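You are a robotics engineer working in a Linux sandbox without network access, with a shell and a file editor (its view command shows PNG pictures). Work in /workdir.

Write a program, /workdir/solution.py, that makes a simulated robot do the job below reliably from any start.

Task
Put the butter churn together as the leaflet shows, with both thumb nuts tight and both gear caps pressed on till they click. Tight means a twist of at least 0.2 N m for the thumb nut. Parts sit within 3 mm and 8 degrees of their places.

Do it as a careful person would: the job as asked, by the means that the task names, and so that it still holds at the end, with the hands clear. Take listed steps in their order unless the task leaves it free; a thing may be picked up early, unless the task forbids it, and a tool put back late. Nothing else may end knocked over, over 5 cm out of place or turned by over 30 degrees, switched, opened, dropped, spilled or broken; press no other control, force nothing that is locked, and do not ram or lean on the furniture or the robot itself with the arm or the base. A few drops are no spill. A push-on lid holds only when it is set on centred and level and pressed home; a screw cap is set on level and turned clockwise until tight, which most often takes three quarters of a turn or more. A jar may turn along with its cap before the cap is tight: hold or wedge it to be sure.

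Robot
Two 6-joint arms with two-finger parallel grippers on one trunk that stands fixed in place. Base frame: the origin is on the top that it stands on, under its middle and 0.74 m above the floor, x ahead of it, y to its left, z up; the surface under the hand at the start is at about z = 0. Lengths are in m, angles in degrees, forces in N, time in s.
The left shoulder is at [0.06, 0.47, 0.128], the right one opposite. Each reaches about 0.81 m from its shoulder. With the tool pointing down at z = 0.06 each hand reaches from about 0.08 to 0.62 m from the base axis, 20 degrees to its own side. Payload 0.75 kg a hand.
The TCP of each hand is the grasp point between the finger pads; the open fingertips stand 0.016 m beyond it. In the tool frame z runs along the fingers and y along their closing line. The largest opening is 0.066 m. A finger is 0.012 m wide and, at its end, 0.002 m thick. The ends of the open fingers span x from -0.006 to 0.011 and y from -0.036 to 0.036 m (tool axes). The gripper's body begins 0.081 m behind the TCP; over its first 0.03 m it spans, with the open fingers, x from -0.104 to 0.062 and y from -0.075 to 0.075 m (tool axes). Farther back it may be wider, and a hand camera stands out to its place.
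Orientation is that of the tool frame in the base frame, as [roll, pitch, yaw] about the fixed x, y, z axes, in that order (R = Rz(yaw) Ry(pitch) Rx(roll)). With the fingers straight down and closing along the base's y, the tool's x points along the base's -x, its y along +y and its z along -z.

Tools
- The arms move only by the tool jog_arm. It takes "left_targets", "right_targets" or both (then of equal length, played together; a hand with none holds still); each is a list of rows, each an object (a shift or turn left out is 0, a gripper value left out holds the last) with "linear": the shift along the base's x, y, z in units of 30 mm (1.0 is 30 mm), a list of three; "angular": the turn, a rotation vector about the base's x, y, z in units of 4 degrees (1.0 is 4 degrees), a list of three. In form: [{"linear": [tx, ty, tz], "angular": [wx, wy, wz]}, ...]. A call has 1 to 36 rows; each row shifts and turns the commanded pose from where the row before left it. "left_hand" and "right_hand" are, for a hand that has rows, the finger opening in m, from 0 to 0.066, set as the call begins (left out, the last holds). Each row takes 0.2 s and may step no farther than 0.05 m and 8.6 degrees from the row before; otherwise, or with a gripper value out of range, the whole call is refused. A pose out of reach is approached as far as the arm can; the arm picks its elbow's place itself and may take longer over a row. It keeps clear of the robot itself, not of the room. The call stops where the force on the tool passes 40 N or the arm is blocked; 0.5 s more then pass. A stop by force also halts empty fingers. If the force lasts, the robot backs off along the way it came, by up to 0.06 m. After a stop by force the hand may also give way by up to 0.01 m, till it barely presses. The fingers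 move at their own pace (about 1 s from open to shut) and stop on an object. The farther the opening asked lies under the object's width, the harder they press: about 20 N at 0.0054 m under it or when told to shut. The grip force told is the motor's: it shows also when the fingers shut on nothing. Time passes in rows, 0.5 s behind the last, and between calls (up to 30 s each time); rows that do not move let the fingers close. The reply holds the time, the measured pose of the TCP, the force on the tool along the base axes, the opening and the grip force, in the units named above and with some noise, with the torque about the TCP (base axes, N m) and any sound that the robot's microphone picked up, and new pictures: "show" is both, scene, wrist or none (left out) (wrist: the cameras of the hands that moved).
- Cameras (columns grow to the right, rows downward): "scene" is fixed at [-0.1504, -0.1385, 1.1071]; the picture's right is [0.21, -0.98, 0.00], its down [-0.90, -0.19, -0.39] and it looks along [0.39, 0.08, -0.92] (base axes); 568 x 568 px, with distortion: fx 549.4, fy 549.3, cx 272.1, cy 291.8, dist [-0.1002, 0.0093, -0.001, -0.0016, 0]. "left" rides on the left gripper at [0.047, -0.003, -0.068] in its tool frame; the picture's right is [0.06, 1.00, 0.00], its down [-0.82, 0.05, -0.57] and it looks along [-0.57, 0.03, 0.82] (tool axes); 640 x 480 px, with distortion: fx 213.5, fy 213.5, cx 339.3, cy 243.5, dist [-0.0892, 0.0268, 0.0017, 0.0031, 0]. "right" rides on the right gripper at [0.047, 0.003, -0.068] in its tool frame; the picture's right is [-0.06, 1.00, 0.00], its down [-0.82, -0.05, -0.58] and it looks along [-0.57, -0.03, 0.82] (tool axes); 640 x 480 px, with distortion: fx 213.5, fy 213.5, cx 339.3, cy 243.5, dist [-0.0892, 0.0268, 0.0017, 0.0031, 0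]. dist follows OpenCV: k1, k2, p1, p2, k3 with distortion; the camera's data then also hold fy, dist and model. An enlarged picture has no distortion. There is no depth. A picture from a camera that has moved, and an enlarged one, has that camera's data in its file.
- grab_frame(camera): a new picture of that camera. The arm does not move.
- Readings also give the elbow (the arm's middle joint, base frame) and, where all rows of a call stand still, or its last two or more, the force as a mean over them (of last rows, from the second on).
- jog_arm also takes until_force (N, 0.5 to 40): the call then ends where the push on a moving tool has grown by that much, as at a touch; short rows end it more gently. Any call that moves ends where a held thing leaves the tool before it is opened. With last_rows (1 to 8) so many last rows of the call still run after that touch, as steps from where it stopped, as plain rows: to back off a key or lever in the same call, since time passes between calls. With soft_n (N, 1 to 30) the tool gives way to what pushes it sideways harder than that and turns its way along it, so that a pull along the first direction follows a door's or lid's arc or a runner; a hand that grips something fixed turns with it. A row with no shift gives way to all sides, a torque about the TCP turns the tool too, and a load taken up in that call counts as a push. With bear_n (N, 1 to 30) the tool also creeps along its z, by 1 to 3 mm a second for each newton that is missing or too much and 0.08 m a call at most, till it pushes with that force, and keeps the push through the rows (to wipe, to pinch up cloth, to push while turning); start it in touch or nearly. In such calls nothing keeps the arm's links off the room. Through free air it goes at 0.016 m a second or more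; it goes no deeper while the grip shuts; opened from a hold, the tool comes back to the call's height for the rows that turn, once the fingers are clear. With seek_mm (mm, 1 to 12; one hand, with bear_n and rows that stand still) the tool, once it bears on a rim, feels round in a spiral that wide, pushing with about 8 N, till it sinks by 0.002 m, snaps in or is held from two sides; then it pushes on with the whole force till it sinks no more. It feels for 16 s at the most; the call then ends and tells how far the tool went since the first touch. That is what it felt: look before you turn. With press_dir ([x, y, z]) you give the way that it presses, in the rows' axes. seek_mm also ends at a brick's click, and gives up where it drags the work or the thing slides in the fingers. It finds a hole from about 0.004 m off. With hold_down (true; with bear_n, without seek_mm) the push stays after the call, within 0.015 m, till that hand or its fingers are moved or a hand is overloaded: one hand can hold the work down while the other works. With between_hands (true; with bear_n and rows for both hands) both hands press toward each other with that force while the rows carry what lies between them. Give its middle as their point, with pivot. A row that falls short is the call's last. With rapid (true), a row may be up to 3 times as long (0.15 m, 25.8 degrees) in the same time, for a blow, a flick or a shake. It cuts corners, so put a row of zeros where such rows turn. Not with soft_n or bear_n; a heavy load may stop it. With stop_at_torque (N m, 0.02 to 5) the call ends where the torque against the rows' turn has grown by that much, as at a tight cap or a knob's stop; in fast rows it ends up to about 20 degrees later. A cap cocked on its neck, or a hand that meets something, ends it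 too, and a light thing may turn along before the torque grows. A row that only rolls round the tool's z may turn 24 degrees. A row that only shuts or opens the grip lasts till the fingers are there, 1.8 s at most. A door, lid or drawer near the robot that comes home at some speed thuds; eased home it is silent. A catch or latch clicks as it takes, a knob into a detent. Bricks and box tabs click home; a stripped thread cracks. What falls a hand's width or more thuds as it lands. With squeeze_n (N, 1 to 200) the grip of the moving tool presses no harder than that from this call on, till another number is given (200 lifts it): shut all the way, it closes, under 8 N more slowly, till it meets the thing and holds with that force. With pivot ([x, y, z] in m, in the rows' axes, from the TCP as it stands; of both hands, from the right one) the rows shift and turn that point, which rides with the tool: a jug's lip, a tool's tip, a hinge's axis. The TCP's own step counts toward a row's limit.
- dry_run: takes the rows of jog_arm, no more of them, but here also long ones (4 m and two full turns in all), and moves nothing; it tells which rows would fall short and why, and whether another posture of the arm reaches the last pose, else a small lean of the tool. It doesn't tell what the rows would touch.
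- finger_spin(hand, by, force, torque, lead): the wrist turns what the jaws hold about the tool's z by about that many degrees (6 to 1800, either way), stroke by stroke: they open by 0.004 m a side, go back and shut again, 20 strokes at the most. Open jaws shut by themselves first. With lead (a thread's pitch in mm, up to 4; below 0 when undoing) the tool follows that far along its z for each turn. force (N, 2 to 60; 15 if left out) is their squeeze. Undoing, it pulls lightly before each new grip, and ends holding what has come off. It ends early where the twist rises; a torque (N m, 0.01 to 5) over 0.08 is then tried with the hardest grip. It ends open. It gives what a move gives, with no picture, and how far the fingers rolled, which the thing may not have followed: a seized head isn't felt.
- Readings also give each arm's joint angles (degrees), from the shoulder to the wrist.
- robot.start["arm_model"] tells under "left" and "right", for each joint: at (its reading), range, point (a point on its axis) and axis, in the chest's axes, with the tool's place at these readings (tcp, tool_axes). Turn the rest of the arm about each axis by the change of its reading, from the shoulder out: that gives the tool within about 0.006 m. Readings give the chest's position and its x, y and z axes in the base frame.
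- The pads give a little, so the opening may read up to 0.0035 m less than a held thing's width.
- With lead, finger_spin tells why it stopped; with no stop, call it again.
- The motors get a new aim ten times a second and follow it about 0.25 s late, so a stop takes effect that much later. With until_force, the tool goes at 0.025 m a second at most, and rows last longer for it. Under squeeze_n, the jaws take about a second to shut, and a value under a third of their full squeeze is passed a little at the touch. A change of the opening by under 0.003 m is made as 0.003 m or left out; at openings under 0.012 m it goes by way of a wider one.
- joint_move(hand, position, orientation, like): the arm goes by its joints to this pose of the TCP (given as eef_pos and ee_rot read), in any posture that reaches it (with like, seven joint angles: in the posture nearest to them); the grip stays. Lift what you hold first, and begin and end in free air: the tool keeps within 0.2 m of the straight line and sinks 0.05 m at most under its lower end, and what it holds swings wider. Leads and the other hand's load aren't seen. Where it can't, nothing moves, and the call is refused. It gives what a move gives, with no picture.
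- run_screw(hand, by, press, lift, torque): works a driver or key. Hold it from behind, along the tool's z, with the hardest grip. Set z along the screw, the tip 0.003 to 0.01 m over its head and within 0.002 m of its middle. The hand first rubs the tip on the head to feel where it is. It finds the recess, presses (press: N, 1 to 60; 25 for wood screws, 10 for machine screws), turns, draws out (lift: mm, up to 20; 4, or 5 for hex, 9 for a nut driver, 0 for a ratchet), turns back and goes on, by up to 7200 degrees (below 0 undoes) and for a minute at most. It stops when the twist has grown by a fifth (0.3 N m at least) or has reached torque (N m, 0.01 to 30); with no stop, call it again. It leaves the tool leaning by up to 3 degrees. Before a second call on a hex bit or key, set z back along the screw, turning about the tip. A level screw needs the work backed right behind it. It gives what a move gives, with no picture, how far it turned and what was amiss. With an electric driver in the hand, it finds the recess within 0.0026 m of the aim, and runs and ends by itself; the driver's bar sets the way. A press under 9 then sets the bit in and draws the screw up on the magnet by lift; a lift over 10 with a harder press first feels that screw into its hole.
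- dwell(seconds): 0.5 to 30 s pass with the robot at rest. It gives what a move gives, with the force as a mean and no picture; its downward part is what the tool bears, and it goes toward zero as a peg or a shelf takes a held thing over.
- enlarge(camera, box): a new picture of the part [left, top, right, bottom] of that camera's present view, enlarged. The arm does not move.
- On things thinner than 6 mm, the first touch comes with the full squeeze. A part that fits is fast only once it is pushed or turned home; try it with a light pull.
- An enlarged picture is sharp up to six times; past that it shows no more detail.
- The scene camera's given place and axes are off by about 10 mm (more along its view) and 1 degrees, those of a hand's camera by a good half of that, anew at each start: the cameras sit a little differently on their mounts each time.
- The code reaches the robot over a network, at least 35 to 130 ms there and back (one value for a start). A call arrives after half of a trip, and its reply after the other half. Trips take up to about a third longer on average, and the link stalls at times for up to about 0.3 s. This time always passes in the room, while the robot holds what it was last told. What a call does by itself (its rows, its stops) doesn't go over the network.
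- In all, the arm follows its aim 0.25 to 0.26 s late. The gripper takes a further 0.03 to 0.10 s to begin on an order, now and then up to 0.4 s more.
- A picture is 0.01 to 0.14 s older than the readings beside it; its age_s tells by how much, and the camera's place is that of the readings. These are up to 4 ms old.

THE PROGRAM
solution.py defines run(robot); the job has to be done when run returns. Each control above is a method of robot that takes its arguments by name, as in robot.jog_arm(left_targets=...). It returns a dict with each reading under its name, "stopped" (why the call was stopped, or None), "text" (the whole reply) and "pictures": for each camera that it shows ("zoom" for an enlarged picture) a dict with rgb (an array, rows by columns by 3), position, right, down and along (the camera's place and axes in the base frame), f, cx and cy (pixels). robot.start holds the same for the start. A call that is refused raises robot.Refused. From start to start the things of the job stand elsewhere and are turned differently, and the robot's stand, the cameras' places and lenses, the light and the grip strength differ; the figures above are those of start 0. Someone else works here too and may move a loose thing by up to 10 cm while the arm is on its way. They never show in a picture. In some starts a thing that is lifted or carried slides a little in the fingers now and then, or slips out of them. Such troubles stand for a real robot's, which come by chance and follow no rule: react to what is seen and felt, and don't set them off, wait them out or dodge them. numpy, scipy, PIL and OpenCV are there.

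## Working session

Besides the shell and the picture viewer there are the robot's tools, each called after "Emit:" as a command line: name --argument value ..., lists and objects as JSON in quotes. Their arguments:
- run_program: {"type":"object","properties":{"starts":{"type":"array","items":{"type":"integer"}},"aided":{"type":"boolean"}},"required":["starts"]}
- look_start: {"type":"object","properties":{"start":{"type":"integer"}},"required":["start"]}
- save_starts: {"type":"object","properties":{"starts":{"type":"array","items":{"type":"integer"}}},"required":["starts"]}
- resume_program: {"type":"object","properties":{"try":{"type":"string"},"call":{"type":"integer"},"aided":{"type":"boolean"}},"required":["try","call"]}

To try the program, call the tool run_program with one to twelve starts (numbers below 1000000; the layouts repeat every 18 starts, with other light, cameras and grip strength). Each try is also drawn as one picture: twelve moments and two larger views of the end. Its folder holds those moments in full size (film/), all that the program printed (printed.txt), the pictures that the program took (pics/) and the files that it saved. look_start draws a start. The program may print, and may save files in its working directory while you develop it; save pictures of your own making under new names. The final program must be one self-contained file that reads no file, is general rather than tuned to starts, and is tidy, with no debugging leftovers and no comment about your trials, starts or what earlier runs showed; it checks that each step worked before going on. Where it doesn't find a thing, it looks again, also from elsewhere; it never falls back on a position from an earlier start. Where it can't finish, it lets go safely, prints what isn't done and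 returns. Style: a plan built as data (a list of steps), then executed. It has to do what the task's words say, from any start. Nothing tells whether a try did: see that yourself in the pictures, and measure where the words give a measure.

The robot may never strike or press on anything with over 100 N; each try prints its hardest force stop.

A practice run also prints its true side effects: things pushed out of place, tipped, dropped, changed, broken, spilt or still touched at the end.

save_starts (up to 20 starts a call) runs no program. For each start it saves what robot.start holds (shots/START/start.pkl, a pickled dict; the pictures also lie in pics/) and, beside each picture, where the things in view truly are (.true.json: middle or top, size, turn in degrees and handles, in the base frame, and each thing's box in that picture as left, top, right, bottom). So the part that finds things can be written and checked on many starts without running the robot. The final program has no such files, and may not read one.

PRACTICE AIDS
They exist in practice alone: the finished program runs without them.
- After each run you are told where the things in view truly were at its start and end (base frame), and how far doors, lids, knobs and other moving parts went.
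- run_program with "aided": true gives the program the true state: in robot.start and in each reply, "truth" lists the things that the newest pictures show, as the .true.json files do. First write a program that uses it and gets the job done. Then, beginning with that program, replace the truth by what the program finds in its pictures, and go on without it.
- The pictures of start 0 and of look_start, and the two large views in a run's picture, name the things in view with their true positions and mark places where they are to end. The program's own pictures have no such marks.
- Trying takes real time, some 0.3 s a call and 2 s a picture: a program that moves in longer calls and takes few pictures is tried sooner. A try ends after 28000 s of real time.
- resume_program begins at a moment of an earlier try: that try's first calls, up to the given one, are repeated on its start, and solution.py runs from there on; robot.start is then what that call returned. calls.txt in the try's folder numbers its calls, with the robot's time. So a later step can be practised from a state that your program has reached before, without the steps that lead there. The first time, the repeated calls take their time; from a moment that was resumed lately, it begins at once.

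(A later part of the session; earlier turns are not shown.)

```bash
cd /workdir && cat src/50_calibrate.py src/60_scene.py src/70_measure.py
```

```text
# ---------------------------------------------------------------- calibration

class Map:
    """A grid over the table's top."""

    def __init__(self, low, high, pitch):
        self.low, self.pitch = np.array(low, float), pitch
        self.points = np.stack(np.meshgrid(*(np.arange(a, b, pitch) for a, b in zip(low, high)), indexing="ij"), -1)

    def sample(self, view, image, height):
        """The image laid out on the grid at that height, and where the view really shows it."""
        points = np.dstack([self.points, np.full(self.points.shape[:2], height)])
        pixels = view.project(points).astype(np.float32)
        ahead = unit(points - view.eye) @ view.frame[:3, 2] > 0.5
        free = cv2.remap(view.free, pixels, None, cv2.INTER_NEAREST) > 0
        return cv2.remap(image, pixels, None, cv2.INTER_LINEAR), ahead & free

    def stencil(self, shape, reach):
        """A function of x and y, sampled at this grid's pitch."""
        steps = np.arange(-(reach // self.pitch), reach // self.pitch + 1) * self.pitch
        return shape(np.stack(np.meshgrid(steps, steps, indexing="ij"), -1)).astype(np.float32)


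def fit_fingers(view, opening):
    """Where the fingers are in a view that has the camera's told place on the hand. They may be
    much nearer or farther than told."""
    edges = finger_edges(opening)
    sight = unit(FINGERTIP - view.eye)
    hits = [hit for along in range(-36, 37, 3) for hit in slide(view, edges, pose(along * sight), 24)]
    guesses = [place for _, place in sorted(hits, key=lambda hit: -hit[0])[:8]] + [np.eye(4)]
    return max((fit([view], edges, guess, firmness(8, 8, 3, 3), (24, 14, 9, 6, 4, 3, 2)) for guess in guesses),
               key=lambda found: found.score)


def locate_camera(arm):
    """Finds how the camera sits on the hand from its view of the fingers."""
    view = arm.picture(apply(arm.tool, (5, 0, 0)), 54)
    view.frame, view.screens = arm.told_mount, []
    found = fit_fingers(view, arm.opening)
    if found.score > arm.mount_score:
        arm.mount, arm.mount_score = inverse(found.place) @ arm.told_mount, found.score


def board_view(view):
    """The view with the boards in white on black; the red lid counts as hiding them."""
    image = view.image.blurred(1.0)
    red, green, blue = np.moveaxis(image, 2, 0)
    light = image.mean(2)
    mask = (light < 0.6 * np.percentile(light[view.free > 0], 75)) & (red > 1.12 * green) & (red > 1.2 * blue)
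    mask = cv2.morphologyEx(mask.astype(np.uint8), cv2.MORPH_OPEN, np.ones((5, 5)))
    mask = cv2.morphologyEx(mask, cv2.MORPH_CLOSE, np.ones((9, 9)))
    result = copy(view)
    result.image = Image(np.dstack([200 * mask] * 3))
    result.free = view.free * cv2.erode((red < 2.5 * green + 15).astype(np.uint8), np.ones((13, 13)))
    return result


def guess_boards(views):
    """The two boards' rough places: the dasher board is the one farther left."""
    table = Map((20, -760), (600, 600), 8)
    votes, looks = np.zeros((2, *table.points.shape[:2]), np.float32)
    for view in views:
        mask, seen = table.sample(view, view.image.rgb[..., 0], BOARD_HEIGHT)
        votes += seen * (mask / 100 - 1)
        looks += seen

    def square(spin, points):
        reach = np.abs(points @ turn(Z, spin)[:2, :2]).max(-1)
        return (reach < 120) - 1.0 * ((reach > 140) & (reach < 165))

    turns = range(-130, -49, 5)
    scores = np.array([cv2.filter2D(votes / (looks + 0.5), -1, table.stencil(partial(square, spin), 240),
                                    borderType=cv2.BORDER_CONSTANT) for spin in turns])
    places = []
    for _ in BOARDS:
        spin, *cell = np.unravel_index(scores.argmax(), scores.shape)
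        middle = table.points[tuple(cell)]
        places.append(shift(*middle) @ turn(Z, turns[spin]))
        scores[:, np.linalg.norm(table.points - middle, axis=2) < 250] = -np.inf
    return dict(zip(BOARDS, sorted(places, key=lambda place: -place[1, 3])))


def calibrate(arms, views):
    """Finds the offsets of both arms' joints together with the boards' places, so that the
    boards' edges fit in all views. Gives those places and how well they fit."""
    masks = [board_view(view) for view in views]
    guesses = guess_boards(masks)
    spread = np.r_[[1.5, 0.7, 0.7, 3, 1.5, 3, 0.3, 0.3, 0.3, 0.15, 0.15, 0.15] * 2, [40, 40, 8] * 2]

    def arrange(values):
        for arm, own in zip(arms, values[:24].reshape(2, 12)):
            arm.offsets, arm.flange = own[:6], pose(own[6:9], rotation(np.radians(own[9:])))
        boards = [guess @ shift(x, y) @ turn(Z, spin)
                  for guess, (x, y, spin) in zip(guesses.values(), values[24:].reshape(2, 3))]
        return boards, [view.arm.true(view.reading) @ view.arm.mount for view in views]

    values = np.zeros(len(spread))
    for reach in (40, 40, 28, 20, 14, 14, 10, 10, 8, 8, 8, 7, 7, 7, 7, 7, 7, 6, 6, 5, 5, 4, 4, 3, 3, 2.5, 2.5):
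        nudged = [arrange(values + step) for step in 1e-3 * np.eye(len(values))]
        boards, cameras = arrange(values)
        matrix, pull, scores = np.diag(spread ** -2.0), -values / spread ** 2, []
        for (i, view), (j, shape) in product(enumerate(masks if reach > 7 else views), enumerate(BOARDS.values())):
            view.frame = cameras[i]
            trace = Trace(view, shape, boards[j], limit=200)
            if len(trace.points) < 10:
                continue
            width = 0.4 * reach
            gaps, trust, best = trace.search(reach).pulls(boards[j], width)
            slopes = trace.jacobian(boards[j]) @ np.array(
                [difference(boards[j], cameras[i] @ inverse(c[i]) @ b[j]) * 1e3 for b, c in nudged]).T
            weighted = slopes.T * trace.weight * trace.contour * trust / (9 * width ** 2)
            matrix, pull = matrix + weighted @ slopes, pull + weighted @ gaps
            scores.extend(best[trace.contour])
        values += np.linalg.solve(matrix, pull)
    boards, _ = arrange(values)
    for view in views:
        view.arm.posed(view)
    return dict(zip(BOARDS, boards)), float(np.mean(scores))


# ---------------------------------------------------------------- the table and the ways over it

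@dataclass(eq=False)
class Thing:
    """A part. While an arm holds it, `grip` is its pose in that arm's tool frame and `origin` where it
    lay. It is `seen_by` the arm that has measured it since it was last touched, and `fitted` once
    it has been seen on its seat. A cap has `clicked` once it was heard to go home."""

    kind: Kind
    place: np.ndarray
    grip: np.ndarray = None
    origin: np.ndarray = None
    fitted: bool = False
    clicked: bool = False
    seen_by: Arm = None
    tries: int = 0

    @property
    def middle(self):
        return apply(self.place, self.kind.middle)

    @property
    def tilt(self):
        return angle_between(self.place[:3, 2], Z)


def placed(frame, balls):
    return np.c_[apply(frame, balls[:, :3]), balls[:, 3]]


BOARD_BALLS = {name: shape.balls() for name, shape in BOARDS.items()}
BOARD_BALLS["dasher board"] = np.vstack([BOARD_BALLS["dasher board"], HOLDER_SHAPE.balls()])
LEAFLET_BALLS = np.array([(0.454 * up + 6, y, 0.891 * up, 8) for up in range(0, 300, 14) for y in range(-210, 211, 15)])
MAST_BALLS = [(0, 0, z, 60 if z < 60 else 35) for z in range(0, 500, 20)]
FOOT_BALLS = [(60 + x, side * 470 + y, z, 10) for side in (1, -1) for radius, z in ((98, 10), (60, 45), (60, 70))
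              for x, y in polar(radius, np.arange(0, 360, 8))]


class Scene:
    """What is known of the table: the fixed things, the parts and the arms."""

    def __init__(self, robot):
        self.robot = robot
        self.arms = [Arm(robot, "left"), Arm(robot, "right")]
        self.boards = {}
        self.clutter = np.zeros((0, 4))
        self.things = []
        self.seated = {}
        self.false_hints = []
        self.misses = []
        self.surveys = 0

    def fitted(self, kind=None):
        return [thing for thing in self.things if thing.fitted and kind in (None, thing.kind)]

    def loose(self, kind):
        return [thing for thing in self.things if thing.kind is kind and thing not in self.seated.values()]

    def doubt(self, kind, arm, tool):
        """A cost for a grip that is like those that have failed."""
        return 4 * sum((other, hand) == (kind, arm) and twist(tried, tool) < 28 for other, hand, tried in self.misses)

    def letdowns(self, kind, point):
        """How often a close look has found no such part at that point."""
        return sum(other is kind and np.linalg.norm(hint - point) < 15 for other, hint in self.false_hints)

    def homeward(self, point):
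        """The level direction from the point to the nearer shoulder."""
        return unit(min(((arm.linkage.shoulder - point) * [1, 1, 0] for arm in self.arms), key=np.linalg.norm))

    def obstacles(self, *without):
        boards = [placed(place, BOARD_BALLS[name]) for name, place in self.boards.items()]
        parts = [placed(thing.place, thing.kind.balls) for thing in self.things
                 if thing.grip is None and thing not in without]
        return np.vstack([MAST_BALLS, FOOT_BALLS, self.clutter, *boards, *parts])

    def ground(self, points):
        """The height of the table, board or plate under the points."""
        heights = np.zeros(np.shape(points)[:-1])
        slabs = [(place, BOARD_SIZES[name], BOARD_HEIGHT) for name, place in self.boards.items()]
        for place, size, top in slabs + [(stand.place, PLATE_SIZE, PLATE_TOP) for stand in self.fitted(STAND)]:
            heights[np.all(np.abs(apply(inverse(place), points)[..., :2]) < np.array(size) / 2, -1)] = top
        return heights

    def rested(self, kind, place):
        """That place raised or lowered till the part touches the ground, if it is near the ground."""
        points = apply(place, kind.balls[:, :3])
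        height = np.min(points[:, 2] - kind.balls[:, 3] * (kind is SHAFT) - self.ground(points))
        return shift(z=-height * (height < 12)) @ place

    def room(self, hulls, frame, obstacles):
        """How far those solids are from the nearest obstacle or from the ground."""
        corners = apply(frame, np.vstack([hull.corners for hull in hulls]))
        near = obstacles[np.all((obstacles[:, :3] > corners.min(0) - 70) & (obstacles[:, :3] < corners.max(0) + 70), 1)]
        local = apply(inverse(frame), near[:, :3])
        return min(np.min(corners[:, 2] - self.ground(corners)),
                   *(np.min(hull.distance(local) - near[:, 3], initial=40) for hull in hulls))

    def body_room(self, arm, tool, obstacles):
        upper, fore, _ = arm.linkage.frames(arm.angles(tool))
        tall = obstacles[obstacles[:, 2] > 90]
        links = [self.room([ARM_LINK], link, tall) for link in (upper, fore)]
        return min(self.room(GRIPPER_BODY, tool, obstacles), *links)

    def travel_room(self, arm, tool, obstacles):
        opening = round(max(arm.opening, arm.jaws))
        rooms = [self.body_room(arm, tool, obstacles), self.room(fingers(opening), tool, obstacles)]
        if arm.load:
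            rooms.append(self.room([arm.load.kind.hull], tool @ arm.load.grip, obstacles))
        return min(rooms)

    def route(self, arm, goal):
        """The lowest way to the goal that keeps clear of everything, as legs of joint angles."""
        obstacles = self.obstacles()
        ends = [arm.tool, goal]
        rooms = [self.travel_room(arm, end, obstacles) for end in ends]
        best, best_margin = None, -np.inf
        heights = 0, 80, 120, 160, 200, 240, 280, 310
        for height, inward, ahead in (*product(heights, (0, 90), [0]), *product(heights, [0], [270])):
            high = [arm.raised(shift(max(ahead - end[0, 3], 0) * (ahead > 0)) @ end, height, inward) for end in ends]
            stops = [arm.angles(end) for end in (ends[0], *high, goal)]
            legs = [arm.sweep(a, b) for a, b in zip(stops, stops[1:]) if np.abs(b - a).max() > 0.01]
            margin = np.inf
            for angles in sum(legs, []):
                tool = arm.linkage.tool(angles + arm.offsets)
                needed = min(25, *(room + 0.2 * gap(tool, end) - 2 for room, end in zip(rooms, ends)))
                margin = min(margin, (self.travel_room(arm, tool, obstacles) - needed) / max(needed, 8))
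                if margin < min(best_margin, 0):
                    break
            if margin > best_margin:
                best, best_margin = legs, margin
            if margin >= 0:
                break
        if best_margin < -1:
            raise Setback(f"the {arm.name} arm has no free way")
        return best

    def travel(self, arm, goal, jaws=None):
        """Takes the arm to the goal, once the other arm is out of the way."""
        self.park(self.arms[arm is self.arms[0]])
        self.move(arm, goal, jaws)

    def move(self, arm, goal, jaws=None):
        if jaws is not None:
            arm.jaws = jaws
        for _ in range(3):
            readings = [arm.linkage.tool(angles) for leg in self.route(arm, goal) for angles in leg + leg[-1:]]
            arm.follow(readings or [arm.reading], jaws)
            if gap(arm.tool, goal) < 25 and twist(arm.tool, goal) < 8:
                return
        raise Setback(f"the {arm.name} arm did not get where it was going")

    def park(self, arm):
        goal = upright((240, np.sign(arm.linkage.shoulder[1]) * 540, 260))
        if gap(arm.tool, goal) > 30:
            self.move(arm, goal, 66)


# ---------------------------------------------------------------- close looks

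CLOSE, FAR = (16, 10, 7, 5, 3), (6, 4, 3, 2.5, 2)
VIEWPOINTS = [(0, 0), *polar(22, np.arange(4) * 90), *polar(45, np.arange(8) * 45 + 22), *polar(75, np.arange(8) * 45)]
PAST_THE_LID = [*polar(120, np.arange(8) * 45 + 22)]


def merit(found):
    return (found.score - 0.15) * found.count ** 0.4


def rough_fits(views, shape, guesses, prior, reach, screens, reaches):
    """Fits from the guesses and from their likeliest shifts by up to `reach` mm, each with its
    guess; the best comes first."""
    starts = [(guess, guess) for guess in guesses] if len(guesses) < 20 else []
    shifted = [(score, guess, place) for guess in guesses if reach
               for score, place in slide(views[0], shape, guess, reach, screens, keep=2)]
    starts += [entry[1:] for entry in sorted(shifted, key=lambda entry: -entry[0])[:24]]
    found = [(fit(views, shape, place, prior, reaches, screens, guess), guess)
             for guess, place in starts or [(guesses[0], guesses[0])]]
    return sorted(found, key=lambda pair: -merit(pair[0]))


def best_fit(views, shape, guesses, prior, reach, screens=(), reaches=CLOSE):
    rough = rough_fits(views, shape, guesses, prior, reach, screens, reaches[:2])
    fine = [fit(views, shape, found.place, prior, reaches[2:], screens, guess) for found, guess in rough[:5]]
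    for found in fine:
        singles = [fit([view], shape, found.place, firmness(0.5, 0.5, 0.3, 0.3), reaches[2:], screens)
                   for view in views]
        found.score = sum(one.score * one.count for one in singles) / (sum(one.count for one in singles) + 1e-9)
    return max(fine, key=merit)


def triangulate(views, kind, place, reach, screens):
    """Moves the part to where the views' lines of sight to it meet. Gives that place, and the views
    each moved by the little that its line misses it."""
    middle, lines = apply(place, kind.middle), []
    for view in views:
        found, _ = rough_fits([view], kind.shape, [place], firmness(5, 5, 2, 2), reach, screens, CLOSE[1:4])[0]
        point = apply(found.place, kind.middle)
        ray = unit(point - view.eye)
        lines.append((np.eye(3) - np.outer(ray, ray), point - middle))
    way = np.linalg.solve(sum(across for across, _ in lines) + 0.003 * np.eye(3),
                          sum(across @ point for across, point in lines))
    misses = [limited(across @ (way - point), 1.3) for across, point in lines]
    return pose(way) @ place, [view.shifted(miss) for view, miss in zip(views, misses)]


def spun(kind, place):
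    """The place, and those near it that a fit could not tell from it by itself."""
    shares = (0, -1, 1) if 0 < kind.ripple < 45 else (0,)
    return [place @ turn(Z, share * kind.ripple / 3) for share in shares]


def insight(view, shape, place, point, radius):
    """How much the shape's edges near that point tell of its position, as an information matrix.
    It counts for little unless the picture holds all that is near."""
    trace = Trace(view, shape, place, limit=400)
    if not len(trace.points):
        return 1e-3 * np.eye(3)
    near = np.exp(-np.sum((apply(place, trace.points) - point) ** 2, 1) / radius ** 2)
    whole = view.shows(point + radius * np.vstack([np.eye(3), -np.eye(3)])).mean() ** 6
    slopes = trace.jacobian(place)[:, :3]
    return whole * (slopes.T * trace.weight * near) @ slopes + 1e-3 * np.eye(3)


def stereo(scene, arm, base, shape, place, points, radius):
    """Takes pictures of the shape round each of the points, from those two poses near `base` that
    tell most. The last ones taken come first."""
    obstacles, options = scene.obstacles(), []
    for offset in VIEWPOINTS + (PAST_THE_LID if arm.load and arm.load.kind is LID else []):
        tools = (shift(*offset, up) @ base for up in (0, 20, 45, 80))
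        tool = next((t for t in tools if arm.slack(t) > 2 and scene.travel_room(arm, t, obstacles) > 17), None)
        if tool is not None:
            view = arm.foreseen(tool)
            options.append((tool, np.array([insight(view, shape, place, point, 0.7 * radius) for point in points])))
    pairs = sorted(combinations(options, 2), key=lambda two: np.einsum("kii->", np.linalg.inv(two[0][1] + two[1][1])))
    pair = next((two for two in pairs[:40] if all(arm.reaches(tool) for tool, _ in two)), None)
    if pair is None:
        raise Setback("there is no place to look from")
    views = []
    for tool, _ in sorted(pair, key=lambda option: -gap(option[0], base)):
        scene.travel(arm, tool)
        views += [arm.picture(point, radius) for point in points]
    return views[::-1]


def spins(kind):
    """Turns about the part's axis, so many that a fit from one of them finds the true one."""
    span = kind.period or kind.ripple
    if not span:
        return [np.eye(4)]
    return [turn(Z, spin) for spin in np.arange(0, span, np.clip(kind.ripple / 3, span / 32, 15))]


def tumbles(kind):
    """Turns to all the directions that the part's axis may have."""
    count = int(np.clip(0.12 * kind.size ** 2, 70, 400)) if kind.tumble > 45 else 170
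    heights = 1 - 2 * (np.arange(count) + 0.5) / count
    directions = np.c_[polar(np.sqrt(1 - heights ** 2), 137.508 * np.arange(count)), heights]
    rolls = spins(kind)[:{GEAR: 3, NUT: 1, SHAFT: 1}.get(kind)]
    return [swing(Z, direction) @ roll for direction in directions if angle_between(direction, Z) < kind.tumble + 3
            for roll in rolls]


def mistakable(kind):
    """Moves that leave much of the part's outline as it was."""
    if kind is SHAFT:
        return [shift(z=along) @ kind.turned(turn(X, flip)) for along in range(-24, 25, 6) for flip in (0, 180)]
    return spins(kind) + ([kind.turned(turn(X, 180))] if kind.tumble == 180 else [])


def find_pose(views, kind, guesses, reach, screens):
    """Finds how a part of that kind lies: in each view alone, and then in all of them."""
    vague, rough = firmness(10, 10, 12, 8), firmness(4, 4, 8, 8)
    leads = [found.place for view in views
             for found, _ in rough_fits([view], kind.shape, guesses, vague, reach, screens, CLOSE[:3])[:2]]
    best = []
    for _ in range(2):
        options = [triangulate(views, kind, place, reach, screens) for place in leads]
        options = [(fit(seen, kind.shape, place, rough, CLOSE, screens), seen) for place, seen in options]
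        found, seen = max(options + best, key=lambda option: merit(option[0]))
        best = [(found, seen)]
        others = [found.place @ move for move in mistakable(kind)]
        leads = [best_fit(seen, kind.shape, others, firmness(4, 4, 5, 5), 3, screens).place]
    return found if kind is not GEAR else keyed(seen, found, screens)


def keyed(views, gear, screens=()):
    """The gear's fit, turned by whole teeth so that its square hole fits too."""
    firm = firmness(0.1, 0.1, 0.1, 0.5)
    scores = {spin: fit(views, GEAR_HOLE, gear.place @ turn(Z, spin), firm, (4, 3), screens).score
              for spin in (0, -GEAR.ripple, GEAR.ripple)}
    gear.place = gear.place @ turn(Z, max(scores, key=lambda spin: scores[spin] + 0.06 * (spin == 0)))
    return gear


def measure_loose(scene, arm, thing, base):
    """Finds how a loose part lies, and makes sure that it is the right part."""
    views = stereo(scene, arm, base, thing.kind.shape, thing.place, [thing.middle], 1.15 * thing.kind.size + 16)
    thing.place, thing.seen_by = recognise(scene, views, thing), arm


def recognise(scene, views, thing):
    kind = thing.kind
    screens = [(other.kind.shape, other.place) for other in scene.fitted() if gap(other.place, thing.place) < 200]

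    def search(other, middle, turns, reach=18):
        guesses = [scene.rested(other, pose(middle) @ axes @ pose(-other.middle)) for axes in turns]
        return find_pose(views, other, guesses, reach, screens)

    known = pose(axes=thing.place)
    leaning = [turn(np.r_[polar(1, 45 * i), 0], tip) @ known for i in range(8) for tip in (7, 14) if kind.size > 30]
    found = search(kind, thing.middle, spun(kind, known) + spins(kind) + leaning)
    needed = (0.4 if kind is LID else 0.46) - 0.04 * min(scene.letdowns(kind, thing.middle), 2)
    if found.score < needed + 0.06 or kind.size < 20 and angle_between(found.place[:3, 2], Z) > 4:
        found = max(found, search(kind, thing.middle, tumbles(kind)), key=merit)
    middle = apply(found.place, kind.middle)
    rivals = [search(other, middle, [pose(axes=found.place) @ spin for spin in spins(other)[:3]], 4)
              for other in LOOKALIKES if kind in LOOKALIKES and other is not kind]
    twins = [other for other in scene.fitted(kind) if np.linalg.norm(other.middle - middle) < 12]
    if found.score < needed or found.count < 70 or twins or any(rival.score > found.score + 0.05 for rival in rivals):
        scene.false_hints.append((kind, thing.middle))
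        raise Lost(f"the {kind.name} is not where it was seen")
    return kind.alike(found.place, swing(Z, Z + 0.3 * scene.homeward(middle)))


def measure_load(arm):
    """Finds how the part sits in the fingers; False if it cannot be made out."""
    thing, kind = arm.load, arm.load.kind
    if arm.opening < min(kind.width, kind.height) - 5:
        arm.unload()
        raise Lost(f"the {kind.name} is not in the fingers")
    view = arm.picture(apply(arm.tool @ thing.grip, kind.middle), 1.3 * kind.size + 4)
    view.screens = [screen for screen in view.screens if screen[0] is not kind.shape]
    found = best_fit([view], kind.shape, spun(kind, view.tool @ thing.grip), firmness(2, 2, 4, 5), 6)
    if found.score < 0.5:
        pivots = [pose(PAD) @ turn(Y, tip) @ pose(-PAD) for tip in (-32, -20, -10, 10, 20, 32)]
        found = max(found, best_fit([view], kind.shape, [view.tool @ pivot @ thing.grip for pivot in pivots],
                                    firmness(4, 4, 6, 6), 10), key=merit)
    if kind is GEAR:
        found = keyed([view], found)
    if found.score > 0.36:
        thing.grip = inverse(view.tool) @ kind.alike(found.place, view.tool @ thing.grip)
    thing.place = view.tool @ thing.grip
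    return found.score > 0.36


def churn_shape(scene):
    """All that is put together so far, in the stand's frame."""
    stand, *parts = scene.fitted()
    shape = STAND.shape
    for part in parts:
        within = inverse(stand.place) @ part.place
        shape = shape.joined(part.kind.shape, pose(within[:3, 3]) @ turn(Z, heading(within)))
    return shape


def measure_churn(scene, views, spin, reach, screens=()):
    """Finds the place of the stand with all that is on it; `spin` is how well its turn is known."""
    shape, place = churn_shape(scene), scene.fitted(STAND)[0].place
    level = pose(place[:3, 3]) @ turn(Z, heading(place))
    guesses = [level @ turn(Z, share * spin) for share in ((0, -2, 2) if spin > 1 else (0,))]
    found = best_fit(views, shape, guesses, firmness(reach / 2, 1.5, 0.05, spin), reach, screens)
    if found.score < 0.24:
        raise Lost("the stand is not where it was")
    move_churn(scene, found.place)


def move_churn(scene, place):
    correction = place @ inverse(scene.fitted(STAND)[0].place)
    for thing in {*scene.fitted(), *scene.seated.values()}:
        thing.place = correction @ thing.place


def measure_fitted(scene, views, thing, guesses, prior, reach):
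    screens = [(other.kind.shape, other.place) for other in scene.fitted() if other is not thing]
    return best_fit(views, thing.kind.shape, guesses, prior, reach, screens)
```

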